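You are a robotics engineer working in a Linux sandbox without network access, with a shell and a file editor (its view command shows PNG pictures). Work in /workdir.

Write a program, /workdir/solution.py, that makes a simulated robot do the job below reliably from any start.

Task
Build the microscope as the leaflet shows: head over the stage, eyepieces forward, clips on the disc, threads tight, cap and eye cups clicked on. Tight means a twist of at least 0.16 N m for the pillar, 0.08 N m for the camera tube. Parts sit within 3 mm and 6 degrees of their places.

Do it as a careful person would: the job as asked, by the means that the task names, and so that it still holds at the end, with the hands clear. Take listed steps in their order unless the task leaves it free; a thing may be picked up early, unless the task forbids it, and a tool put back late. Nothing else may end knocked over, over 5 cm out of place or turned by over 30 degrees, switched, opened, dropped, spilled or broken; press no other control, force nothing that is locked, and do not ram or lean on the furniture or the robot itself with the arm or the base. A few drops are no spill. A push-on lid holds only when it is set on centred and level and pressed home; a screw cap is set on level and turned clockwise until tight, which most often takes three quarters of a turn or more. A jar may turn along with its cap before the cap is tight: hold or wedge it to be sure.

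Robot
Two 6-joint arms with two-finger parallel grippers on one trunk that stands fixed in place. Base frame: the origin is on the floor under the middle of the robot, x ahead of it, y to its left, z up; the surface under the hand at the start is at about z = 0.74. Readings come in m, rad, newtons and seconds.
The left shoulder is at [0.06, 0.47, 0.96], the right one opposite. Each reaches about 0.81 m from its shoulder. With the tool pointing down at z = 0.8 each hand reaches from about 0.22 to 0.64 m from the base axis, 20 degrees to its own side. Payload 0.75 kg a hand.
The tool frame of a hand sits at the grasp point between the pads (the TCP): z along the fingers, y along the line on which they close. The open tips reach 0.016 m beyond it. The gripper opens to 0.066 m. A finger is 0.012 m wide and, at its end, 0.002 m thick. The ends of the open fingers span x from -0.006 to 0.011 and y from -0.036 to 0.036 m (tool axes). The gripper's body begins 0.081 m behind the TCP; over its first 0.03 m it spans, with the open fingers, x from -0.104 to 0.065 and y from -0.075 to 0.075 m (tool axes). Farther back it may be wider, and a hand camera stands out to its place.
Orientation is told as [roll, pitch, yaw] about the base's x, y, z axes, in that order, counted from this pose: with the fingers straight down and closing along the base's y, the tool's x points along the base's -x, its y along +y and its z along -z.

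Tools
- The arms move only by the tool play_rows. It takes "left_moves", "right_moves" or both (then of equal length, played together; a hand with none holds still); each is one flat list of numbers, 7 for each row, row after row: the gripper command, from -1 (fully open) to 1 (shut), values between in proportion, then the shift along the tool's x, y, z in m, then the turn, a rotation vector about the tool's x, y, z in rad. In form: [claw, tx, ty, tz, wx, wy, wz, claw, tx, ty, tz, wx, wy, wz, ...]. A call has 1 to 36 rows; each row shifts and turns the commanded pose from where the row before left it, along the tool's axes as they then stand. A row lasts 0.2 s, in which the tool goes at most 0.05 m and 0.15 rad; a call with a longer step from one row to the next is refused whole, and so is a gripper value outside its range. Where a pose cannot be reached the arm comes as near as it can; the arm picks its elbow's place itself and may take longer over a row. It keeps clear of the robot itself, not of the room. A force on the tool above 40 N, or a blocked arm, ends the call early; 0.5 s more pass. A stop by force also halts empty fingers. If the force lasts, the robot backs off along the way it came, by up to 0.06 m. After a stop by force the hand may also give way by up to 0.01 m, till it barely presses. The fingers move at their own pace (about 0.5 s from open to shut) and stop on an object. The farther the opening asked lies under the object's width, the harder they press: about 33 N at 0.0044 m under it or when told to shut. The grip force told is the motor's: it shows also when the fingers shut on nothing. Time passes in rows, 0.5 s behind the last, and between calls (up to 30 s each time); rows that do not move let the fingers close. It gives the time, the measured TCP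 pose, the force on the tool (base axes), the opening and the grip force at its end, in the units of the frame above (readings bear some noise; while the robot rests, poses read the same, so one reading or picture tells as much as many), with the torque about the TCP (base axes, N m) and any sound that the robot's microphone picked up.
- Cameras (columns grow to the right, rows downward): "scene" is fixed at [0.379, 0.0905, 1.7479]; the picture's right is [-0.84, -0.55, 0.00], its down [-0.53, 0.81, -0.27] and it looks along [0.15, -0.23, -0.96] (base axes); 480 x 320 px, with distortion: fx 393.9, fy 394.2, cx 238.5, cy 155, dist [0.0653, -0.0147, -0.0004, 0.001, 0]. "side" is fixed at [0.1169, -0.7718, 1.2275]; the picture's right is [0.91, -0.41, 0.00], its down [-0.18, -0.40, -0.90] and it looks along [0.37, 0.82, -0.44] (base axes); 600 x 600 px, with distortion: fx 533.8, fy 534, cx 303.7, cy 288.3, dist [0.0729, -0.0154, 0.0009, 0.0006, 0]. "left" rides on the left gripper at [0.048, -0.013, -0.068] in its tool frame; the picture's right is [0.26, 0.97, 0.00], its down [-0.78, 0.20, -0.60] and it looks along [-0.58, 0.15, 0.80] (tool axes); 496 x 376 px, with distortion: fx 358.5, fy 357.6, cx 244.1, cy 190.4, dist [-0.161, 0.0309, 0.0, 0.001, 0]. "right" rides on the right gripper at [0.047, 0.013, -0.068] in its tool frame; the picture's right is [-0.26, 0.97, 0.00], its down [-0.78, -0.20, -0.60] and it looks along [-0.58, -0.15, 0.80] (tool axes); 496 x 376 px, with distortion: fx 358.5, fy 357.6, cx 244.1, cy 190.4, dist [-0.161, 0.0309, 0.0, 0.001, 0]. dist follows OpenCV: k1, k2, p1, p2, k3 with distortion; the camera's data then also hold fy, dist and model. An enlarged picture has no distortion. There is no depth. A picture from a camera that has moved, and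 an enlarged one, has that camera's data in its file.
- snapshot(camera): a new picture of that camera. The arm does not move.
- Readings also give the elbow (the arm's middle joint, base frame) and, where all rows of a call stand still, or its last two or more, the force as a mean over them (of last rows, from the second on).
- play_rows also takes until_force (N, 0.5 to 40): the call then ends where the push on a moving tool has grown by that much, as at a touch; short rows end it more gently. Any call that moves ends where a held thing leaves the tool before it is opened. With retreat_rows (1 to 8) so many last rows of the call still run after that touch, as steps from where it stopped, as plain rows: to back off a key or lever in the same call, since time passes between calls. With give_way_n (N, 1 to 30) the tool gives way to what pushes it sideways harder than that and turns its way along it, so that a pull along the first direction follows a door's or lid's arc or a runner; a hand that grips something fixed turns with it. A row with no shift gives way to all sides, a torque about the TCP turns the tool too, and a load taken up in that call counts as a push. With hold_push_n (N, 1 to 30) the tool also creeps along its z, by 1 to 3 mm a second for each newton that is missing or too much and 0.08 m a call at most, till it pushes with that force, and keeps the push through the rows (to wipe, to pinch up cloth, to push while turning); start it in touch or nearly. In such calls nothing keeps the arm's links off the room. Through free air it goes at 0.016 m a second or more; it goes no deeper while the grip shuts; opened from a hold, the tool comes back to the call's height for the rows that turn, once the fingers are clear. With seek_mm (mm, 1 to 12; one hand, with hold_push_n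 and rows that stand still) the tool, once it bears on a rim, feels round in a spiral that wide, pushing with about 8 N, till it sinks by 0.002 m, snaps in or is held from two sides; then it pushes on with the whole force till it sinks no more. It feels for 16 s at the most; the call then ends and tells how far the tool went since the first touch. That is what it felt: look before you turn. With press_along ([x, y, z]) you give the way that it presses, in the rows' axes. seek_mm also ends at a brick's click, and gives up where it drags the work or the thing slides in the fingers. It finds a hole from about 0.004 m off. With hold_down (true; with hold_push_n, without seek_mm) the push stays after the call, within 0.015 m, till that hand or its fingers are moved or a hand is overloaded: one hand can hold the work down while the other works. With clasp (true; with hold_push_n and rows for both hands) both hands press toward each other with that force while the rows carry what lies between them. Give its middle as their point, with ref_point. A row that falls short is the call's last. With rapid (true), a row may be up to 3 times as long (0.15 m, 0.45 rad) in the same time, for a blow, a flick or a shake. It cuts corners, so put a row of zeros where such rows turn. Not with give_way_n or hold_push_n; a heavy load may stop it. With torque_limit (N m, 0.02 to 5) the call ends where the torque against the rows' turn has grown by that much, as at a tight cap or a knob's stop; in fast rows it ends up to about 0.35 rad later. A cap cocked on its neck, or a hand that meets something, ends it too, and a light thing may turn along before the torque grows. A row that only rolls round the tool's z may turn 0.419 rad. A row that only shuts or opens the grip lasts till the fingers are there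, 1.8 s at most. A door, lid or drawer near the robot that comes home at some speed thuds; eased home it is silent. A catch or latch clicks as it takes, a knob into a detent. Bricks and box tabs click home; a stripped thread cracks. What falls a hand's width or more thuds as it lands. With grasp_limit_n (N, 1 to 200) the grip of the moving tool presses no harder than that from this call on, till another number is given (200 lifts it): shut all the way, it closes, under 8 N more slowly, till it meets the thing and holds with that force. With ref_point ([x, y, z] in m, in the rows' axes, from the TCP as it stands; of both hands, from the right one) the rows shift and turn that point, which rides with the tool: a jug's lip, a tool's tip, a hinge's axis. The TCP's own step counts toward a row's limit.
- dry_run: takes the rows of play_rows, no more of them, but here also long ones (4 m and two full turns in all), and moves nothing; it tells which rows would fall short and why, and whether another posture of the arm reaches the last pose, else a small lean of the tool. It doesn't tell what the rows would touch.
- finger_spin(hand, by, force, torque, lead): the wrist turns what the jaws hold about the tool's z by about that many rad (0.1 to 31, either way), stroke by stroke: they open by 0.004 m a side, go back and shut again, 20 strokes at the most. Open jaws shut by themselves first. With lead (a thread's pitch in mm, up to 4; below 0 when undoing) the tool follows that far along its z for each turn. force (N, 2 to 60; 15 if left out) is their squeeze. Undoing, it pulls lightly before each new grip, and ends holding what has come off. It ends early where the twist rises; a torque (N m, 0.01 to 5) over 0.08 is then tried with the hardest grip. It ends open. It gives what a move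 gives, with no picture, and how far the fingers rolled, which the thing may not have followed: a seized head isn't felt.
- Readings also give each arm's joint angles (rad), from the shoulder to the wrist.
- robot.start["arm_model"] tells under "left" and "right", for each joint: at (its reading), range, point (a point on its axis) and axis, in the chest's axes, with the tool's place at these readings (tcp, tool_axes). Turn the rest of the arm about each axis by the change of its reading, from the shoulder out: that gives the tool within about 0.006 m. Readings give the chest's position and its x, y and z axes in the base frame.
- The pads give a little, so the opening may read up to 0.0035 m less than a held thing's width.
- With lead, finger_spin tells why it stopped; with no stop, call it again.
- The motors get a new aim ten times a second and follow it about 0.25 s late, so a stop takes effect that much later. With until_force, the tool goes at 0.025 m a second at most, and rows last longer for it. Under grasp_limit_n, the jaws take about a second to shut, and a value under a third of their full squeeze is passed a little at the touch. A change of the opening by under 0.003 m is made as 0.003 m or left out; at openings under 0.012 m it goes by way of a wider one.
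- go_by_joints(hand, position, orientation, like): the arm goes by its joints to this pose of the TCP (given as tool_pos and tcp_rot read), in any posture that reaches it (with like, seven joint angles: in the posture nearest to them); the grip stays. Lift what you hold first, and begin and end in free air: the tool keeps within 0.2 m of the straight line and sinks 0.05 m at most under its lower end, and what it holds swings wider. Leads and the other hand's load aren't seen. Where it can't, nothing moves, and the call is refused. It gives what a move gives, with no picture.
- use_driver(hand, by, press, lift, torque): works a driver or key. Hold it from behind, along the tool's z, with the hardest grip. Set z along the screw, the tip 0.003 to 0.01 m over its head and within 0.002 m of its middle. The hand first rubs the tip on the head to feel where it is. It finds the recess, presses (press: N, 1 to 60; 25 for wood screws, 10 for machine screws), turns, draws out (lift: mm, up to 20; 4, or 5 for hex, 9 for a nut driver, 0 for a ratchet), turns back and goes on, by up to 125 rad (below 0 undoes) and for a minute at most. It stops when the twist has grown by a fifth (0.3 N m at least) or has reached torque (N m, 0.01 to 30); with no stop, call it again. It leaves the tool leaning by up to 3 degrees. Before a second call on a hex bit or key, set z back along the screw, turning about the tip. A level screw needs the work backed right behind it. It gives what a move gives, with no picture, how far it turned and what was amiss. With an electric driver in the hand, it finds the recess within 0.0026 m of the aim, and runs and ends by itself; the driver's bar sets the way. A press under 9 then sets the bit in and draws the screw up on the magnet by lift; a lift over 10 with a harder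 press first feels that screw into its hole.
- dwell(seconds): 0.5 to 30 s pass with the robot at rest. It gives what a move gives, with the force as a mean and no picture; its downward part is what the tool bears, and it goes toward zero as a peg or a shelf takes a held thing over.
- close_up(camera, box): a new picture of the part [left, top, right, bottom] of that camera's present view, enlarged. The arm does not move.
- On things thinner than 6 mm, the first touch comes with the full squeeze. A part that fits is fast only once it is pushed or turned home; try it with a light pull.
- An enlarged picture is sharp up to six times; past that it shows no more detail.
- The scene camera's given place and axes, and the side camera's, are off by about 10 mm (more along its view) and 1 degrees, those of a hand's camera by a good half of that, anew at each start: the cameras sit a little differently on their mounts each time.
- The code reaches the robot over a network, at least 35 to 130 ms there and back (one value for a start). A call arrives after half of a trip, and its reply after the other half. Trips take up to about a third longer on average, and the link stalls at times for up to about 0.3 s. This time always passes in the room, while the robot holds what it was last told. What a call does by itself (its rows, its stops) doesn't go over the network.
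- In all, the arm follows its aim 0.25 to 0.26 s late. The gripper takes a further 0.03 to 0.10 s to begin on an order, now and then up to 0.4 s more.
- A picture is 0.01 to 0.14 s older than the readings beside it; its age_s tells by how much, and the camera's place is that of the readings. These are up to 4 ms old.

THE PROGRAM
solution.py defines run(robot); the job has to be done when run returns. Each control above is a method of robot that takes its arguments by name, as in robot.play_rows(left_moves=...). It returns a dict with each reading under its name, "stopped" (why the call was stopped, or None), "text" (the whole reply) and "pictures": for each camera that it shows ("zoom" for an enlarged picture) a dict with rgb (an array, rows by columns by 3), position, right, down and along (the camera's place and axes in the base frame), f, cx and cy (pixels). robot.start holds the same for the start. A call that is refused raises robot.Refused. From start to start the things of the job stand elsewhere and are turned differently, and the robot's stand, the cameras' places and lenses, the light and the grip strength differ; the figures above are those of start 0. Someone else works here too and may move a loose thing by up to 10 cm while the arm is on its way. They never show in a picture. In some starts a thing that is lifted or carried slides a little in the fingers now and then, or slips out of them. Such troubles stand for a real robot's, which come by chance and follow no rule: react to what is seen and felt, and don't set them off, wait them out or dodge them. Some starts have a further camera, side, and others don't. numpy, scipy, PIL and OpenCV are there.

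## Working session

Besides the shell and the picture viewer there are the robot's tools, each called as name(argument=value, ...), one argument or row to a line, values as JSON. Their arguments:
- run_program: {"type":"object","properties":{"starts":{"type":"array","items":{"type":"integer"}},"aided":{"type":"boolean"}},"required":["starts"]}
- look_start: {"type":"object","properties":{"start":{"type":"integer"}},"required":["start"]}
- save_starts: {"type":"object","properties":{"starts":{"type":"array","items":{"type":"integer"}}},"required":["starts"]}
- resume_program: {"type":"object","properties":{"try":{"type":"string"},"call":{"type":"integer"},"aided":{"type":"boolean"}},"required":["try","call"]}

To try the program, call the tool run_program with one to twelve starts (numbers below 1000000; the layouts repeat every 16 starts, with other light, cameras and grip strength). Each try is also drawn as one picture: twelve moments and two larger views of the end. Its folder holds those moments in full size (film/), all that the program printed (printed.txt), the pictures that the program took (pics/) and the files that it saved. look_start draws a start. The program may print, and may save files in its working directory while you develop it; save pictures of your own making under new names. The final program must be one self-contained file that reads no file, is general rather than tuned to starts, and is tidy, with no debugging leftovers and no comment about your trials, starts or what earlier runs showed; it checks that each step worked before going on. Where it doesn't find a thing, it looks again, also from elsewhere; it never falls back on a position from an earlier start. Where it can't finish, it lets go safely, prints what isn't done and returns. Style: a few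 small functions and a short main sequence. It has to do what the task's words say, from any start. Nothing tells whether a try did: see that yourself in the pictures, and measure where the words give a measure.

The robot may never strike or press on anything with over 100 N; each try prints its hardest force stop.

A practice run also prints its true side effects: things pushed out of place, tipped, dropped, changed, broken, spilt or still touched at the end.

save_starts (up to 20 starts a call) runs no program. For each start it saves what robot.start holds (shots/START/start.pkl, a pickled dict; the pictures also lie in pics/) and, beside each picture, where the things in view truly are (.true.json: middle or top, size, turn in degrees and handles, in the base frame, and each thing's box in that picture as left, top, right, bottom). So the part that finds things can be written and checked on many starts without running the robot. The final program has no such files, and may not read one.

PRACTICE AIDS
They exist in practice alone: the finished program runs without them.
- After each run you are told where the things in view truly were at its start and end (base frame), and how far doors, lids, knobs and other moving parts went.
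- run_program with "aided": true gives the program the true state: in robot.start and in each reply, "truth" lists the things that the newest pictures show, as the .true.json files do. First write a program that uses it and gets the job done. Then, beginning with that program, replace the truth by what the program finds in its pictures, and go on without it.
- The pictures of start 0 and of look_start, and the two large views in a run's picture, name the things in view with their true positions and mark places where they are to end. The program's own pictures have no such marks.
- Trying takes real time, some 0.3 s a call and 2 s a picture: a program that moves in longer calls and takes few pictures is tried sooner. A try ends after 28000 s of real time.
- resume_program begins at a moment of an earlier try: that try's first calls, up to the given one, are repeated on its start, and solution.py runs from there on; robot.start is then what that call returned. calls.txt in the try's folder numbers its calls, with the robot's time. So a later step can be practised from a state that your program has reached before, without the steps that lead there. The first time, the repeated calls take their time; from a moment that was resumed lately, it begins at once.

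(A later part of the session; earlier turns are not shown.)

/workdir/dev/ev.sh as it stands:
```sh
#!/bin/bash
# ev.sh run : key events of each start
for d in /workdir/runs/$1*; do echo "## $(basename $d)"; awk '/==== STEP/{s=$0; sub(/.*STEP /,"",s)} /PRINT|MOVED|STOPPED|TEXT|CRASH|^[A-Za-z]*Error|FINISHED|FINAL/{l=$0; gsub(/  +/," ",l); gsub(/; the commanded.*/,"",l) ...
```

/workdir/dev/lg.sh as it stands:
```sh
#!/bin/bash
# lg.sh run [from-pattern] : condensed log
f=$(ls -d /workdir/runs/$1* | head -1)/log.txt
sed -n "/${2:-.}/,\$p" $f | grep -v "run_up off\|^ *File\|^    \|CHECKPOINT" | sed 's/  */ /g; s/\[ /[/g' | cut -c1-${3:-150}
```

run_program(
  starts=[32,33,34,35,36,37,38,39,40,41,42,43],
  aided=true,
)

```text
start 32: the program ran to its end; ended at 2123 s after 1136 calls; force stops 0; side effects: none; picture: runs/051_start32/film.png
truly, at the start (base frame, m): microscope base middle [0.542, -0.057, 0.759], turned -98.0 degrees; stage disc middle [0.267, 0.121, 0.744], turned -103.0 degrees; stage clip middle [0.347, -0.005, 0.759], turned 173.0 degrees; stage clip middle [0.342, -0.051, 0.759], turned 173.0 degrees; stop collar middle [0.233, -0.045, 0.747], turned -81.0 degrees; focus arm middle [0.561, -0.221, 0.766], turned -92.0 degrees; microscope head middle [0.575, 0.101, 0.8], turned -93.0 degrees; eyepiece middle [0.351, -0.11, 0.765], turned -97.0 degrees; eyepiece middle [0.343, -0.17, 0.765], turned -97.0 degrees; microscope camera middle [0.72, -0.243, 0.767], turned -67.0 degrees; pillar middle [0.717, 0.069, 0.837], turned -96.0 degrees; pillar cap middle [0.266, 0.01, 0.748], turned -94.0 degrees; eye cup middle [0.237, -0.198, 0.748], turned -116.0 degrees; eye cup middle [0.309, -0.253, 0.748], turned -84.0 degrees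; camera tube middle [0.416, -0.245, 0.762], turned -88.0 degrees; eyepiece rest middle [0.353, -0.091, 0.748], turned -97.0 degrees
truly, at the end (base frame, m): microscope base middle [0.543, -0.057, 0.759], turned -98.0 degrees; stage disc middle [0.516, -0.053, 0.766], turned -142.0 degrees; stage clip middle [0.51, -0.093, 0.774], turned 82.0 degrees; stage clip middle [0.522, -0.014, 0.774], turned -96.0 degrees; stop collar middle [0.614, -0.068, 0.859], turned 145.0 degrees; focus arm middle [0.558, -0.06, 0.891], turned -97.0 degrees; microscope head middle [0.503, -0.053, 0.895], turned -99.0 degrees; eyepiece middle [0.351, -0.11, 0.765], turned -97.0 degrees; eyepiece middle [0.344, -0.169, 0.765], turned -97.0 degrees; microscope camera middle [0.659, -0.219, 0.76], turned -119.0 degrees; pillar middle [0.614, -0.067, 0.856], turned 123.0 degrees; pillar cap middle [0.614, -0.067, 0.946], turned 166.0 degrees; eye cup middle [0.237, -0.198, 0.748], turned -116.0 degrees; eye cup middle [0.309, -0.253, 0.748], turned -84.0 degrees; camera tube middle [0.529, -0.057, 0.949], turned -143.0 degrees; pot lid middle [0.475, 0.75, 0.744], turned -90.0 degrees
head: the head slipped out of the fingers
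camera: the camera slipped out of the fingers
camera: the camera is not where it was
camera: the camera is not where it was
camera: the camera is not where it was
camera: the camera is not where it was
camera: the camera is not where it was
Not finished: gave up at the camera. Only these steps are done: stage disc, left stage clip, right stage clip, pillar, stop collar, focus arm, pillar cap, head, camera tube.
FINAL  dis(1 0 0) cli(0 0 0 y0) cli(1 -1 0 y-2) col(0 -1 -1) arm(-1 0 -3 y1) hea(-1 -2 -3 y-1) eye(-110 -49 -187) eye(-108 -109 -187) cam(150 -144 -223 t90) pil(0 0 0) cap(0 0 0) cup(-199 -152 -223) cup(-120 -197 -223) tub(-1 -2 -2)

start 33: the program ran to its end; ended at 2387 s after 1383 calls; force stops 0; side effects: none; picture: runs/051_start33/film.png
truly, at the start (base frame, m): microscope base middle [0.524, -0.073, 0.759], turned -98.0 degrees; stage disc middle [0.261, 0.073, 0.744], turned -101.0 degrees; stage clip middle [0.35, 0.07, 0.759], turned 172.0 degrees; stage clip middle [0.344, 0.024, 0.759], turned 172.0 degrees; stop collar middle [0.258, -0.046, 0.747], turned -76.0 degrees; focus arm middle [0.556, -0.23, 0.766], turned -90.0 degrees; microscope head middle [0.52, 0.101, 0.8], turned -120.0 degrees; eyepiece middle [0.352, -0.035, 0.765], turned -98.0 degrees; eyepiece middle [0.344, -0.095, 0.765], turned -98.0 degrees; microscope camera middle [0.713, -0.249, 0.767], turned -106.0 degrees; pillar middle [0.643, 0.116, 0.837], turned -65.0 degrees; pillar cap middle [0.229, -0.137, 0.748], turned -74.0 degrees; eye cup middle [0.29, -0.16, 0.748], turned -97.0 degrees; eye cup middle [0.242, -0.232, 0.748], turned -103.0 degrees; camera tube middle [0.373, -0.177, 0.762], turned -86.0 degrees; eyepiece rest middle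 [0.354, -0.016, 0.748], turned -98.0 degrees
truly, at the end (base frame, m): microscope base middle [0.521, -0.081, 0.759], turned -102.0 degrees; stage disc middle [0.494, -0.075, 0.766], turned -158.0 degrees; stage clip middle [0.485, -0.114, 0.774], turned 78.0 degrees; stage clip middle [0.502, -0.036, 0.774], turned -102.0 degrees; stop collar middle [0.591, -0.096, 0.859], turned 174.0 degrees; focus arm middle [0.536, -0.084, 0.891], turned -102.0 degrees; microscope head middle [0.483, -0.072, 0.895], turned -103.0 degrees; eyepiece middle [0.456, -0.036, 0.949], turned -80.0 degrees; eyepiece middle [0.443, -0.094, 0.949], turned -160.0 degrees; microscope camera middle [0.508, -0.078, 0.978], turned -148.0 degrees; pillar middle [0.591, -0.096, 0.856], turned 179.0 degrees; pillar cap middle [0.591, -0.096, 0.946], turned 174.0 degrees; eye cup middle [0.444, -0.033, 0.969], turned -137.0 degrees; eye cup middle [0.431, -0.091, 0.968], turned -172.0 degrees; camera tube middle [0.508, -0.078, 0.949], turned 141.0 degrees; pot lid middle [0.475, 0.75, 0.744], turned -90.0 degrees
The microscope is built.
FINAL  dis(0 0 0) cli(0 1 0 y0) cli(0 0 0 y0) col(0 0 -1) arm(-1 0 -3 y0) hea(0 1 -3 y-1) eye(0 1 -3 t31) eye(-1 1 -3 t31) cam(-1 0 -2) pil(0 0 0) cap(0 0 0) cup(-1 1 -2 t31) cup(-2 2 -3 t31) tub(-1 0 -2)

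start 34: the simulator could not run this start; take another

start 35: the simulator could not run this start; take another

start 36: the simulator could not run this start; take another

start 37: the program ran to its end; ended at 2511 s after 1451 calls; force stops 0; side effects: none; picture: runs/051_start37/film.png
truly, at the start (base frame, m): microscope base middle [0.553, -0.078, 0.759], turned -89.0 degrees; stage disc middle [0.267, 0.085, 0.744], turned -102.0 degrees; stage clip middle [0.327, 0.028, 0.759], turned -175.0 degrees; stage clip middle [0.332, -0.017, 0.759], turned -175.0 degrees; stop collar middle [0.236, -0.045, 0.747], turned -109.0 degrees; focus arm middle [0.562, -0.223, 0.766], turned -100.0 degrees; microscope head middle [0.459, 0.081, 0.8], turned -72.0 degrees; eyepiece middle [0.353, -0.074, 0.765], turned -85.0 degrees; eyepiece middle [0.358, -0.133, 0.765], turned -85.0 degrees; microscope camera middle [0.686, -0.232, 0.767], turned -87.0 degrees; pillar middle [0.659, 0.053, 0.837], turned -90.0 degrees; pillar cap middle [0.261, -0.137, 0.748], turned -79.0 degrees; eye cup middle [0.228, -0.203, 0.748], turned -93.0 degrees; eye cup middle [0.293, -0.22, 0.748], turned -70.0 degrees; camera tube middle [0.402, -0.25, 0.762], turned -75.0 degrees; eyepiece rest middle [0.351, -0.054, 0.748], turned -85.0 degrees
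truly, at the end (base frame, m): microscope base middle [0.553, -0.079, 0.759], turned -89.0 degrees; stage disc middle [0.525, -0.079, 0.766], turned -146.0 degrees; stage clip middle [0.525, -0.119, 0.774], turned 93.0 degrees; stage clip middle [0.524, -0.039, 0.774], turned -89.0 degrees; stop collar middle [0.625, -0.078, 0.859], turned 137.0 degrees; focus arm middle [0.569, -0.078, 0.891], turned -90.0 degrees; microscope head middle [0.514, -0.077, 0.895], turned -90.0 degrees; eyepiece middle [0.479, -0.047, 0.948], turned -48.0 degrees; eyepiece middle [0.479, -0.107, 0.948], turned -91.0 degrees; microscope camera middle [0.539, -0.077, 0.978], turned -71.0 degrees; pillar middle [0.625, -0.078, 0.856], turned 135.0 degrees; pillar cap middle [0.625, -0.078, 0.946], turned -150.0 degrees; eye cup middle [0.228, -0.203, 0.748], turned -93.0 degrees; eye cup middle [0.342, -0.159, 0.757], turned -48.0 degrees; camera tube middle [0.54, -0.077, 0.949], turned -135.0 degrees; screw pot middle [0.506, 0.697, 0.752], turned -90.0 degrees
left eye cup: the cup slipped out of the fingers
left eye cup: the cup slipped out of the fingers
left eye cup: the cup slipped out of the fingers
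left eye cup: the cup is not where it was
left eye cup: the cup is not where it was
left eye cup: the cup is not where it was
Not finished: gave up at the left eye cup. Only these steps are done: stage disc, left stage clip, right stage clip, pillar, stop collar, focus arm, pillar cap, head, camera tube, camera, left eyepiece, right eyepiece.
FINAL  dis(0 0 0) cli(0 1 0 y2) cli(0 0 0 y0) col(0 0 -1) arm(0 0 -3 y-1) hea(0 2 -4 y-1) eye(0 3 -4 t31) eye(-1 3 -4 t31) cam(-1 2 -2) pil(0 0 0) cap(0 0 0) cup(-243 -88 -223) cup(-128 -46 -214 t53) tub(0 2 -2)

start 38: the program ran to its end; ended at 2775 s after 1556 calls; force stops 0; side effects: none; picture: runs/051_start38/film.png
truly, at the start (base frame, m): microscope base middle [0.537, -0.032, 0.759], turned -93.0 degrees; stage disc middle [0.33, 0.13, 0.744], turned -80.0 degrees; stage clip middle [0.328, 0.056, 0.759], turned 177.0 degrees; stage clip middle [0.325, 0.01, 0.759], turned 177.0 degrees; stop collar middle [0.242, -0.044, 0.747], turned -101.0 degrees; focus arm middle [0.548, -0.248, 0.766], turned -90.0 degrees; microscope head middle [0.564, 0.115, 0.8], turned -90.0 degrees; eyepiece middle [0.338, -0.049, 0.765], turned -93.0 degrees; eyepiece middle [0.334, -0.109, 0.765], turned -93.0 degrees; microscope camera middle [0.669, -0.257, 0.767], turned -87.0 degrees; pillar middle [0.699, 0.088, 0.837], turned -93.0 degrees; pillar cap middle [0.231, 0.013, 0.748], turned -80.0 degrees; eye cup middle [0.25, -0.149, 0.748], turned -70.0 degrees; eye cup middle [0.253, -0.212, 0.748], turned -64.0 degrees; camera tube middle [0.408, -0.2, 0.762], turned -124.0 degrees; eyepiece rest middle [0.339, -0.029, 0.748], turned -93.0 degrees
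truly, at the end (base frame, m): microscope base middle [0.537, -0.034, 0.759], turned -95.0 degrees; stage disc middle [0.51, -0.032, 0.766], turned -84.0 degrees; stage clip middle [0.506, -0.072, 0.774], turned 85.0 degrees; stage clip middle [0.512, 0.008, 0.774], turned -97.0 degrees; stop collar middle [0.608, -0.04, 0.859], turned 125.0 degrees; focus arm middle [0.553, -0.036, 0.891], turned -95.0 degrees; microscope head middle [0.498, -0.031, 0.895], turned -95.0 degrees; eyepiece middle [0.465, 0.002, 0.948], turned -6.0 degrees; eyepiece middle [0.461, -0.058, 0.948], turned -82.0 degrees; microscope camera middle [0.523, -0.033, 0.978], turned -76.0 degrees; pillar middle [0.609, -0.04, 0.856], turned 131.0 degrees; pillar cap middle [0.608, -0.04, 0.946], turned 157.0 degrees; eye cup middle [0.453, 0.003, 0.968], turned -145.0 degrees; eye cup middle [0.449, -0.057, 0.968], turned -139.0 degrees; camera tube middle [0.524, -0.033, 0.949], turned 173.0 degrees; pot lid middle [0.475, 0.75, 0.744], turned -90.0 degrees
pillar: the left arm was stopped on its way
The microscope is built.
FINAL  dis(1 0 0) cli(0 0 0 y0) cli(0 -1 0 y2) col(-1 0 -1) arm(0 -1 -3 y0) hea(0 0 -4 y0) eye(-2 0 -4 t31) eye(-1 -1 -4 t31) cam(-1 0 -2) pil(0 0 0) cap(-1 0 0) cup(-3 0 -3 t31) cup(-2 -1 -3 t31) tub(0 0 -2)

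start 39: the simulator could not run this start; take another

start 40: the simulator could not run this start; take another

start 41: the simulator could not run this start; take another

start 42: the simulator could not run this start; take another

start 43: the simulator could not run this start; take another
```

```bash
cd /workdir; ls -d runs/051*; du -sh runs/051*; df -h /workdir | tail -1; bash dev/ev.sh 051 130 | cut -c1-170
```

```text
runs/051_start32
runs/051_start33
runs/051_start34
runs/051_start35
runs/051_start36
runs/051_start37
runs/051_start38
runs/051_start39
runs/051_start40
runs/051_start41
runs/051_start42
runs/051_start43
127M	runs/051_start32
133M	runs/051_start33
55M	runs/051_start34
82M	runs/051_start35
43M	runs/051_start36
139M	runs/051_start37
142M	runs/051_start38
44M	runs/051_start39
52M	runs/051_start40
37M	runs/051_start41
76M	runs/051_start42
42M	runs/051_start43
/dev/vda        252G  4.6G   77G   6% /
## 051_start32
  [690 1193s] STOPPED row 17 (left hand): the held thing left the tool <head>
  [690 1193s] PRINT head: the head slipped out of the fingers <head>
  [1074 1997s] STOPPED row 5 (right hand): the held thing left the tool <camera>
  [1074 1997s] PRINT camera: the camera slipped out of the fingers <camera>
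  [1087 2021s] PRINT camera: the camera is not where it was <camera>
  [1132 2112s] PRINT Not finished: gave up at the camera. Only these steps are done: stage disc, left stage clip, right stage clip,  <camera>
  [1136 2122s] PRINT FINAL dis(1 0 0) cli(0 0 0 y0) cli(1 -1 0 y-2) col(0 -1 -1) arm(-1 0 -3 y1) hea(-1 -2 -3 y-1) eye(-110 -49 -187 <camera>
## 051_start33
  [1269 2231s] STOPPED row 2 (right hand): the held thing left the tool <left eye cup>
  [1379 2378s] PRINT The microscope is built. <right eye cup>
  [1383 2386s] PRINT FINAL dis(0 0 0) cli(0 1 0 y0) cli(0 0 0 y0) col(0 0 -1) arm(-1 0 -3 y0) hea(0 1 -3 y-1) eye(0 1 -3 t31) eye(-1 <right eye cup>
## 051_start34
  [933 1569s] STOPPED row 34 (left hand): the held thing left the tool <head>
  [933 1569s] PRINT head: the head slipped out of the fingers <head>
## 051_start35
## 051_start36
## 051_start37
  [1342 2357s] STOPPED row 5 (right hand): the held thing left the tool <left eye cup>
  [1347 2361s] PRINT left eye cup: the cup slipped out of the fingers <left eye cup>
  [1406 2445s] STOPPED row 2 (right hand): the held thing left the tool <left eye cup>
  [1412 2452s] PRINT left eye cup: the cup slipped out of the fingers <left eye cup>
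  [1425 2473s] PRINT left eye cup: the cup is not where it was <left eye cup>
  [1447 2504s] PRINT Not finished: gave up at the left eye cup. Only these steps are done: stage disc, left stage clip, right stage  <left eye cup>
  [1451 2510s] PRINT FINAL dis(0 0 0) cli(0 1 0 y2) cli(0 0 0 y0) col(0 0 -1) arm(0 0 -3 y-1) hea(0 2 -4 y-1) eye(0 3 -4 t31) eye(-1 <left eye cup>
## 051_start38
  [298 464s] STOPPED row 17 (left hand): the arm was blocked <pillar>
  [298 464s] PRINT pillar: the left arm was stopped on its way <pillar>
  [1552 2764s] PRINT The microscope is built. <right eye cup>
  [1556 2774s] PRINT FINAL dis(1 0 0) cli(0 0 0 y0) cli(0 -1 0 y2) col(-1 0 -1) arm(0 -1 -3 y0) hea(0 0 -4 y0) eye(-2 0 -4 t31) eye( <right eye cup>
## 051_start39
## 051_start40
  [279 381s] PRINT stage disc: the disc does not sit right <stage disc>
## 051_start41
## 051_start42
  [411 606s] PRINT pillar: the pillar does not go in <pillar>
  [925 1526s] PRINT focus arm: the pillar is not where it was <focus arm>
## 051_start43
  [321 497s] PRINT pillar: the pillar is not on its seat <pillar>
  [333 521s] PRINT pillar: the pillar is not where it was <pillar>
```

```bash
cd /workdir; free -m; nproc; dmesg 2>/dev/null | tail -5; cat /sys/fs/cgroup/memory.max /sys/fs/cgroup/memory.events 2>/dev/null; for d in runs/051*; do echo $d $(stat -c %y $d/log.txt | cut -c12-19) $(tail -1 $d/log.txt | cut -c1-80) "|" $(tail -1 $d/calls.txt 2>/dev/null| cut -c1-60) "|" $(ls $d | grep -v "^o0\|^o1\|^cp_\|^v[0-9]" | tr '\n' ' '); done; ls -la --time-style=full-iso runs/051_start33/cp_* | awk '{print substr($7,1,8),$9}' | sort
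```

```text
               total        used        free      shared  buff/cache   available
Mem:            3984         309        3749          13          99        3674
Swap:              0           0           0
2
runs/051_start32 11:14:38 [1136 2122s] PRINT FINAL dis(1 0 0) cli(0 0 0 y0) cli(1 -1 0 y-2) col(0 -1 -1) | 1136 2122.8 s snapshot | calls.txt film film.png log.txt pics printed.txt solution.py trace.pkl views.pkl
runs/051_start33 11:23:25 [1383 2386s] PRINT FINAL dis(0 0 0) cli(0 1 0 y0) cli(0 0 0 y0) col(0 0 -1) arm | 1383 2386.7 s snapshot | calls.txt film film.png log.txt pics printed.txt solution.py trace.pkl views.pkl
runs/051_start34 10:46:11 [940 1581s] HUNT rest was 0.87 True [388.8 125.8 740. ] [-92. -9.3 -0. 0. | | log.txt pics printed.txt solution.py
runs/051_start35 11:01:52 [1110 1874s] ==== STEP camera | | log.txt pics printed.txt solution.py
runs/051_start36 10:17:24 [516 818s] hold arm v72 q0.60 [-1. -0.5 -0.1 -0.2 -0.2 -0.6] gap 39.8 | | log.txt pics printed.txt solution.py
runs/051_start37 11:20:09 [1451 2510s] PRINT FINAL dis(0 0 0) cli(0 1 0 y2) cli(0 0 0 y0) col(0 0 -1) arm | 1451 2510.8 s snapshot | calls.txt film film.png log.txt pics printed.txt solution.py trace.pkl views.pkl
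runs/051_start38 11:24:43 [1556 2774s] PRINT FINAL dis(1 0 0) cli(0 0 0 y0) cli(0 -1 0 y2) col(-1 0 -1) a | 1556 2774.8 s snapshot | calls.txt film film.png log.txt pics printed.txt solution.py trace.pkl views.pkl
runs/051_start39 10:17:26 [505 784s] run_up off [ 0.7 -0.8 0.1] F [-3.5 -1.2 1.9] | | log.txt pics printed.txt solution.py
runs/051_start40 10:30:20 [762 1127s] drive 24 of 86.4 6 N got 86.6 [ 1.3 0.6 -86.7 0.7 -0.4 -0.4] | | log.txt pics printed.txt solution.py
runs/051_start41 10:30:07 [545 912s] ==== STEP focus arm | | log.txt pics printed.txt solution.py
runs/051_start42 11:02:30 [1289 2157s] locate base v156 q0.87 [ 0.7 0.7 -0. -0. 0. 0. ] at [604.8 - | | log.txt pics printed.txt solution.py
runs/051_start43 09:59:43 [366 583s] plan pillar direct L60^ h0 [-56 52 82 71 67 52] [-48 70 40 58 | | log.txt pics printed.txt solution.py
09:49:29 runs/051_start33/cp_calibration_of_the_right_arm.pkl
09:50:26 runs/051_start33/cp_calibration_of_the_left_arm.pkl
09:51:23 runs/051_start33/cp_stage_disc.pkl
09:52:36 runs/051_start33/cp_left_stage_clip.pkl
09:53:53 runs/051_start33/cp_right_stage_clip.pkl
10:26:21 runs/051_start33/cp_pillar.pkl
10:28:01 runs/051_start33/cp_stop_collar.pkl
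10:38:57 runs/051_start33/cp_focus_arm.pkl
10:40:41 runs/051_start33/cp_pillar_cap.pkl
10:45:22 runs/051_start33/cp_head.pkl
11:14:17 runs/051_start33/cp_camera_tube.pkl
11:15:45 runs/051_start33/cp_camera.pkl
11:17:26 runs/051_start33/cp_left_eyepiece.pkl
11:19:01 runs/051_start33/cp_right_eyepiece.pkl
11:21:18 runs/051_start33/cp_left_eye_cup.pkl
11:23:21 runs/051_start33/cp_right_eye_cup.pkl
```

```bash
cd /workdir; bash dev/lg.sh 051_start32 "STEP head" 150 | head -32; echo; bash dev/lg.sh 051_start34 "STEP head" 150 | head -30
```

```text
[659 1141s] ==== STEP head
[671 1167s] locate head v88 q0.68 [0.8 1.4 -0.2 -0. -0. 0.2] at [595.8 119.9 739.8]
[673 1170s] locate head v89 q0.66 [0.1 0.3 0.1 -0. -0. 0. ] at [595.9 120.1 739.9]
[680 1178s] feed 6 miss [-0.6 -0.1 -0. ] [-0. -0. 0.] F [-4.2 3.5 1.1]
[688 1186s] feed 8 miss [0.2 -0.2 -0.6] [-0.1 -0.1 -0.1] F [-3.3 3.1 0.6]
[690 1193s] STOPPED play_rows stopped in row 17 (left hand): the held thing left the tool; the commanded pose is now the measured one
[690 1193s] PRINT head: the head slipped out of the fingers
[701 1209s] HUNT head was inf True [531.2 129.8 760.6] [11.6 0.1 -20.6 1.4 1.4 -2. ]
[701 1209s] plan head SPOT L10^ h0 [-39 64 40 6 66 139] [-68 54 59 11 66 78] cost 0.7 cpu 5.1
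[705 1248s] locate head v90 q0.69 [1.5 1.6 0.2 -0. -0. 0.2] at [544.3 131.5 740.2]
[707 1250s] locate head v91 q0.69 [0.1 -0.5 -0.5 0. -0.1 -0.1] at [544.4 130.9 739.7]
[715 1259s] feed 7 miss [-0.7 0.2 -0.8] [0.2 0.1 0. ] F [-3. 0.4 0.9]
[722 1266s] feed 7 miss [0.4 0. -0.7] [0.3 0.2 0.1] F [-2.5 2.3 0. ]
[726 1274s] hold head v92 q0.67 [-0.3 0.1 -0. 0. -0. -0.1] gap 57.8 
[729 1283s] hold head v93 q0.64 [0. -0.1 0. -0. -0. 0.1] gap 57.8 
[734 1292s] feed 4 miss [0. 0.8 -0.5] [-0.4 -0.4 0.1] F [-0.9 0.4 -2.8]
[739 1297s] drive 5 of 8.0 2 N got 0.1 [0.2 0.2 0.1 -0.1 -0.2 -0.1] F [-2.4 0.9 4.2] 
[741 1301s] plan head direct R20 h0 [69 47 76 -22 43 57] [42 51 48 -6 59 9] cost 2.1 cpu 1.0
[745 1317s] locate arm v94 q0.74 [1.3 1.2 -0.8 0.2 -0.2 -0.2] at [624.3 -48.1 865.8]
[748 1321s] locate head v95 q0.64 [-1.3 0.5 -1.1 0. 0. -0.3] at [297.8 14.7 738.9]
[750 1323s] locate head v96 q0.63 [0.1 -0.2 -0.1 -0. 0. -0. ] at [297.9 14.5 738.9]
[757 1332s] feed 6 miss [0.7 -0. -0.4] [0. 0.1 0.1] F [-2.4 -3.5 0.9]
[765 1340s] feed 8 miss [-0.7 0.5 -0.5] [0. 0.2 0.4] F [-0.7 -5. 0.6]
[768 1344s] hold head v97 q0.38 [-0.6 0.1 -0.4 0.4 0.1 -0.1] gap 57.8 
[772 1356s] feed 2 miss [2.7 -0. -7.2] [0.3 -0. 0.1] F [0.8 0.7 -3.3]
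[773 1356s] hold head v98 q0.39 [-0.1 0. -0. 0. 0. -0. ] gap 57.8 
[773 1356s] locate arm v98 q0.00 [0. 0. 0. -0. 0. -0.] at [624.3 -48.1 865.8]
[778 1363s] feed 5 miss [-0.2 1.5 -0.3] [0.4 -0.1 0.2] F [1.1 1.2 -3.7]
[779 1366s] feed 0 miss [6. -0. -1.3] [0.8 -0.7 0.1] F [2.8 2.4 -2.8]
[780 1366s] hold head v99 q0.38 [0.2 0. -0. 0. -0. 0. ] gap 57.8 
[780 1366s] locate arm v99 q0.00 [0. 0. 0. -0. 0. -0.] at [624.3 -48.1 865.8]
[786 1377s] feed 6 miss [1.2 2.6 -0. ] [0.4 -0.5 0.2] F [1.5 1.5 -4.5]

[897 1504s] ==== STEP head
[903 1511s] plan head direct L25 h0 [-29 64 43 20 56 -52] [-39 53 45 0 57 0] cost 2.6 cpu 3.5
[905 1524s] locate arm v121 q0.71 [0.5 0.2 -0.3 -0.3 -0.6 -0.8] at [644.8 47.3 867.1]
[908 1530s] locate head v122 q0.66 [-0.8 1. 0. -0.1 0. 0.1] at [630.9 202.2 740. ]
[910 1532s] locate head v123 q0.60 [0.1 -0.4 -0.2 -0.1 0. -0. ] at [630.9 201.8 739.8]
[919 1541s] feed 8 miss [-1.1 0.2 0.6] [0.7 0.7 0.1] F [-0.5 1.2 1. ]
[926 1548s] feed 7 miss [0.6 -0.1 -0.4] [0.3 0.4 -0. ] F [-5.6 2.8 0.6]
[930 1556s] hold head v124 q0.56 [13.3 4.3 -18.8 2.9 -7.2 -0.3] gap 57.6 
[932 1559s] hold head v125 q0.59 [0.3 0.3 -0. 0.2 -0.2 -0. ] gap 57.6 
[933 1569s] STOPPED play_rows stopped in row 34 (left hand): the held thing left the tool; the commanded pose is now the measured one
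[933 1569s] PRINT head: the head slipped out of the fingers
[940 1581s] HUNT rest was 0.87 True [388.8 125.8 740. ] [-92. -9.3 -0. 0. 0. -28.8]
```

```bash
cd /workdir; bash dev/lg.sh 051_start32 "STEP camera$" 150 | head -22; echo; bash dev/lg.sh 051_start37 "STEP left eye cup" 150 | head -60
```

```text
[1048 1959s] ==== STEP camera
[1056 1967s] plan camera direct R50^ h0 [13 71 48 55 27 104] [32 43 59 44 49 110] cost 1.0 cpu 0.4
[1059 1977s] locate camera v135 q0.77 [0.8 0.3 0.7 0. -0. -0. ] at [730.8 -224.2 742.7]
[1061 1979s] locate camera v136 q0.79 [-0.2 -0.2 -0.4 0. -0. 0. ] at [730.5 -224.4 742.2]
[1070 1989s] feed 8 miss [0.3 0.1 -0.1] [0.4 0.4 0.1] F [-5.9 -1.6 1.9]
[1073 1994s] hold camera v137 q0.84 [-0.6 -0.4 1.2 0. -0.1 -0. ] gap 38.9 
[1074 1997s] STOPPED play_rows stopped in row 5 (right hand): the held thing left the tool; the commanded pose is now the measured one
[1074 1997s] PRINT camera: the camera slipped out of the fingers
[1084 2008s] HUNT camera was inf True [697.4 -242. 896.5] [-164.4 490.4 -156.5 -0.3 0.3 43.6]
[1084 2008s] plan camera direct L50^ h0 [-46 61 70 57 64 51] [-52 51 45 18 33 153] cost 1.5 cpu 0.5
[1087 2021s] locate camera v138 q0.28 [0. 0. 0. 0. 0. 0.] at [533. 248.4 740. ]
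[1087 2021s] PRINT camera: the camera is not where it was
[1095 2030s] HUNT camera was inf True [533. 248.4 740. ] [0. 0. -0. 0. -0. -45.]
[1095 2030s] plan camera direct L50^ h0 [-46 61 70 57 64 51] [-52 51 45 18 33 153] cost 1.5 cpu 0.5
[1098 2043s] locate camera v139 q0.31 [-1.1 -11.7 -0.2 0. 0. 0. ] at [532. 236.7 739.8]
[1098 2043s] PRINT camera: the camera is not where it was
[1107 2055s] HUNT camera was inf True [532. 236.7 739.8] [1.1 11.7 0.2 -0. -0. -45. ]
[1107 2055s] plan camera direct L50^ h0 [-46 61 70 57 64 51] [-52 51 45 18 33 153] cost 1.5 cpu 0.5
[1110 2068s] locate camera v140 q0.29 [0. 0. 0. 0. 0. 0.] at [533.1 248.3 740. ]
[1110 2068s] PRINT camera: the camera is not where it was
[1118 2077s] HUNT camera was inf True [533.1 248.3 740. ] [-0. -0. -0. -0. -0. -45.]
[1118 2077s] plan camera direct L50^ h0 [-46 61 70 57 64 51] [-52 51 45 18 33 153] cost 1.5 cpu 0.4

[1317 2320s] ==== STEP left eye cup
[1325 2327s] plan cup direct R20^ h0 [47 45 93 1 62 1] [60 41 65 -53 57 -96] cost 0.8 cpu 2.3
[1328 2340s] locate cup v167 q0.68 [0.9 1.3 -0.7 -0. -0. -0. ] at [299.7 -210.6 739.3]
[1330 2342s] locate cup v168 q0.60 [-0.1 -0.8 0.1 -0. 0. -0. ] at [299.7 -211.4 739.4]
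[1339 2352s] feed 8 miss [-0.7 -0.4 -0.4] [-0.3 0.2 -0.4] F [1. 1.8 1.9]
[1342 2357s] STOPPED play_rows stopped in row 5 (right hand): the held thing left the tool; the commanded pose is now the measured one
[1343 2357s] hold cup v169 q0.39 [0. 0. 0. 0. 0. 0.] gap 33.3 UNSEEN
[1345 2359s] hold cup v170 q0.39 [0. 0. 0. 0. 0. 0.] gap 33.3 UNSEEN
[1347 2361s] hold cup v171 q0.38 [0. 0. 0. 0. 0. 0.] gap 33.3 UNSEEN
[1347 2361s] PRINT left eye cup: the cup slipped out of the fingers
[1357 2372s] HUNT cup was inf True [301.6 -208.2 790.2] [0.7 1.6 -50.2 -2. -1. 135.4]
[1357 2372s] plan cup direct R20^ h0 [44 46 92 5 62 10] [60 41 65 -53 57 -96] cost 0.8 cpu 2.1
[1360 2385s] locate cup v172 q0.64 [1. 0.5 -0.6 -0. 0. -0. ] at [303.3 -206.1 739.4]
[1362 2388s] locate cup v173 q0.56 [-0.3 0.6 -0.2 -0. 0. 0. ] at [303.1 -205.6 739.2]
[1371 2397s] feed 8 miss [-0.3 -0.2 -0.2] [0.2 -0.1 -0.3] F [1.2 1.1 0.8]
[1375 2402s] hold cup v174 q0.40 [0. 0. 0. 0. 0. 0.] gap 33.5 UNSEEN
[1377 2404s] hold cup v175 q0.41 [0. 0. 0. 0. 0. 0.] gap 33.5 UNSEEN
[1379 2407s] hold cup v176 q0.41 [0. 0. 0. 0. 0. 0.] gap 33.5 UNSEEN
[1379 2407s] PRINT left eye cup: the cup slipped out of the fingers
[1389 2418s] HUNT cup was inf True [298. -207.4 800. ] [0.4 -1.8 -60. -0.2 -0.6 149.8]
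[1389 2418s] plan cup direct R10^ h0 [47 40 101 0 49 2] [58 43 58 -38 62 -109] cost 0.9 cpu 2.0
[1392 2429s] locate cup v177 q0.63 [0.6 0.9 -0.7 0. -0. -0. ] at [299. -208.3 739.3]
[1394 2432s] locate cup v178 q0.56 [0.2 -0.1 -0.6 -0. 0. -0. ] at [299.3 -208.4 738.7]
[1404 2442s] feed 9 miss [-0. 0.3 0.2] [-0.1 0.3 -0.4] F [0.8 0.4 1.8]
[1406 2445s] STOPPED play_rows stopped in row 2 (right hand): the held thing left the tool; the commanded pose is now the measured one
[1408 2448s] hold cup v179 q0.36 [0. 0. 0. 0. 0. 0.] gap 33.0 UNSEEN
[1410 2450s] hold cup v180 q0.36 [0. 0. 0. 0. 0. 0.] gap 33.0 UNSEEN
[1412 2452s] hold cup v181 q0.34 [0. 0. 0. 0. 0. 0.] gap 33.0 UNSEEN
[1412 2452s] PRINT left eye cup: the cup slipped out of the fingers
[1422 2463s] HUNT cup was inf False [306. -201.9 811.6] [0. 0. 0. 0. 0. 0.]
[1422 2463s] plan cup direct R30^ h0 [33 37 94 25 70 35] [42 39 59 12 55 91] cost 0.8 cpu 1.6
[1425 2473s] locate cup v182 q0.05 [0. 0. 0. 0. 0. 0.] at [306. -201.9 811.6]
[1425 2473s] PRINT left eye cup: the cup is not where it was
[1433 2479s] HUNT cup was inf False [306. -201.9 811.6] [0. 0. 0. 0. 0. 0.]
[1433 2479s] plan cup direct R20^ h0 [41 35 93 10 68 21] [60 41 65 -53 57 -96] cost 0.8 cpu 1.1
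[1436 2489s] locate cup v183 q0.01 [0. 0. 0. 0. 0. 0.] at [306. -201.9 811.6]
[1436 2489s] PRINT left eye cup: the cup is not where it was
[1444 2495s] HUNT cup was inf False [306. -201.9 811.6] [0. 0. 0. 0. 0. 0.]
[1444 2495s] plan cup direct R30^ h0 [33 37 94 25 70 35] [42 39 59 12 55 91] cost 0.8 cpu 0.8
[1447 2504s] locate cup v184 q0.02 [0. 0. 0. 0. 0. 0.] at [306. -201.9 811.6]
[1447 2504s] PRINT left eye cup: the cup is not where it was
[1447 2504s] PRINT Not finished: gave up at the left eye cup. Only these steps are done: stage disc, left stage clip, right stage clip, pillar, stop c
[1451 2510s] PRINT FINAL dis(0 0 0) cli(0 1 0 y2) cli(0 0 0 y0) col(0 0 -1) arm(0 0 -3 y-1) hea(0 2 -4 y-1) eye(0 3 -4 t31) eye(-1 3 -4 t31) cam(-1 2 
```

```bash
cd /workdir; cat dev/mont.py | head -12; for s in 33 38; do bash dev/lg.sh 051_start$s "STEP left eye cup" 120 | grep "plan\|hold\|STOP\|drive\|TEXT\|OFFSET"; done; python dev/mont.py m 3 1400 runs/051_start37/v{168,169,173,174,178,179}.jpg
```

```text
import sys,cv2,numpy as np,glob,os
# usage: mont.py out cols width [r] files...
out=sys.argv[1]; cols=int(sys.argv[2]); w=int(sys.argv[3]); fs=sys.argv[4:]
rot=False; gam=1.0
while fs[0] in('r','g'):
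    if fs[0]=='r': rot=True
    if fs[0]=='g': gam=0.55
    fs=fs[1:]
ims=[]
for f in fs:
    im=cv2.imread(f)
    if rot: im=im[::-1,::-1].copy()
[1253 2204s] plan cup direct R30^ h0 [37 48 93 35 60 44] [47 36 64 3 53 109] cost 0.8 cpu 2.9
[1269 2231s] STOPPED play_rows stopped in row 2 (right hand): the held thing left the tool; the commanded pose is now th
[1271 2233s] hold cup v161 q0.45 [0.2 -0.8 -1.2 0.4 -0.3 0. ] gap 33.3 
[1273 2239s] hold cup v162 q0.43 [0. 0. 0. -0. 0. 0.] gap 33.3 UNSEEN
[1281 2249s] hold cup v163 q0.56 [-0.5 0.1 1.2 -0. 0.1 -0. ] gap 34.4 
[1298 2267s] drive 13 of 6.7 5 N got 5.5 [3.4 1. -4.6 0.4 -0.1 -0. ] F [-0.7 -1.1 0.3] 
[1305 2274s] TEXT heard: snap
[1306 2275s] drive 8 of 6.2 26 N got 3.5 [0.8 0.6 -3.9 0.4 -0. 0.1] F [0.2 2. 7.5] CLICK
[1309 2279s] OFFSET cup [-0.2 0.3 -1.2 -0.1 -0.2 -0.1]
[1322 2301s] plan cup direct R20^ h0 [44 39 106 13 56 20] [46 32 68 -6 62 102] cost 0.7 cpu 2.8
[1340 2329s] hold cup v168 q0.47 [0.8 -0.5 0.1 0.3 0.2 -0. ] gap 33.6 
[1342 2335s] hold cup v169 q0.47 [0.1 -0.1 -0.1 -0. -0.1 0. ] gap 33.6 
[1348 2343s] hold cup v170 q0.58 [-0.1 0.7 1.1 -0.2 0. -0.1] gap 34.7 
[1363 2359s] drive 8 of 6.5 5 N got 5.2 [2. 1.1 -4.9 0.3 -0.1 0.3] F [0.7 1.5 9.3] 
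[1371 2367s] TEXT heard: snap
[1372 2368s] drive 9 of 6.4 26 N got 1.0 [0.9 0.7 -0.9 0.2 -0. 0.1] F [-5.1 -2.6 2.7] CLICK
[1375 2372s] OFFSET cup [-0.1 -0.1 -0.9 0.2 -0.1 0.3]
[1371 2484s] plan cup direct R30^ h0 [51 53 82 16 71 23] [49 43 54 3 53 100] cost 0.9 cpu 2.8
[1389 2517s] hold cup v173 q0.45 [0.9 -0.1 -1.1 0.4 0.3 0. ] gap 33.5 
[1391 2523s] hold cup v174 q0.43 [0. 0. 0. -0. 0. -0.] gap 33.5 UNSEEN
[1398 2532s] hold cup v175 q0.55 [-0.8 -0. 2. 0.1 0.2 0. ] gap 34.7 
[1411 2549s] hold cup v176 q0.54 [-0.1 0.1 0.3 -0.1 0.1 -0.1] gap 34.7 
[1427 2566s] drive 10 of 6.6 5 N got 6.4 [4.2 2.3 -4.7 0.4 -0. -0. ] F [-2.7 -1.1 3.1] 
[1433 2572s] TEXT heard: snap
[1434 2573s] drive 7 of 5.4 26 N got 1.5 [0.5 1.5 -1.6 0.6 0.2 -0. ] F [-2.1 0.1 7.3] CLICK
[1437 2577s] OFFSET cup [-0.2 0.3 -0.9 -0.4 -0.1 -0.6]
[1449 2592s] plan cup direct R20^ h0 [48 41 101 11 54 20] [50 35 65 -10 54 110] cost 0.8 cpu 2.7
[1468 2623s] hold cup v181 q0.46 [1.6 0.2 0.3 0.6 -0.4 -0. ] gap 33.5 
[1470 2631s] hold cup v182 q0.43 [0. 0. 0. 0. 0. -0.] gap 33.5 UNSEEN
[1477 2640s] hold cup v183 q0.57 [-0.4 0.3 1.2 -0.1 0.1 -0.1] gap 34.4 
[1492 2658s] drive 9 of 7.4 5 N got 6.4 [3.4 -0.3 -5.3 0.4 -0. -0.2] F [-1.8 0.1 9.4] 
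[1498 2664s] TEXT heard: snap
[1499 2665s] drive 7 of 6.1 26 N got 0.5 [0.4 0.9 -0.4 0.1 -0.2 0.3] F [-3.4 -2.6 2.3] CLICK
[1502 2669s] OFFSET cup [-0.2 -0.1 -0.6 -0.1 -0.1 -0.2]
```

View /workdir/pics/m.png

```text
read_image /workdir/pics/m.png failed: ret.returncode=1, ret.stderr=b'convert: the picture is 4200x2116 pixels; each side may be at most 4096\n'
```

```bash
cd /workdir; python dev/mont.py m 3 480 runs/051_start37/v{168,169,173,174,178,179}.jpg runs/051_start38/v{173,174,175}.jpg
```

```text
(no output)
```

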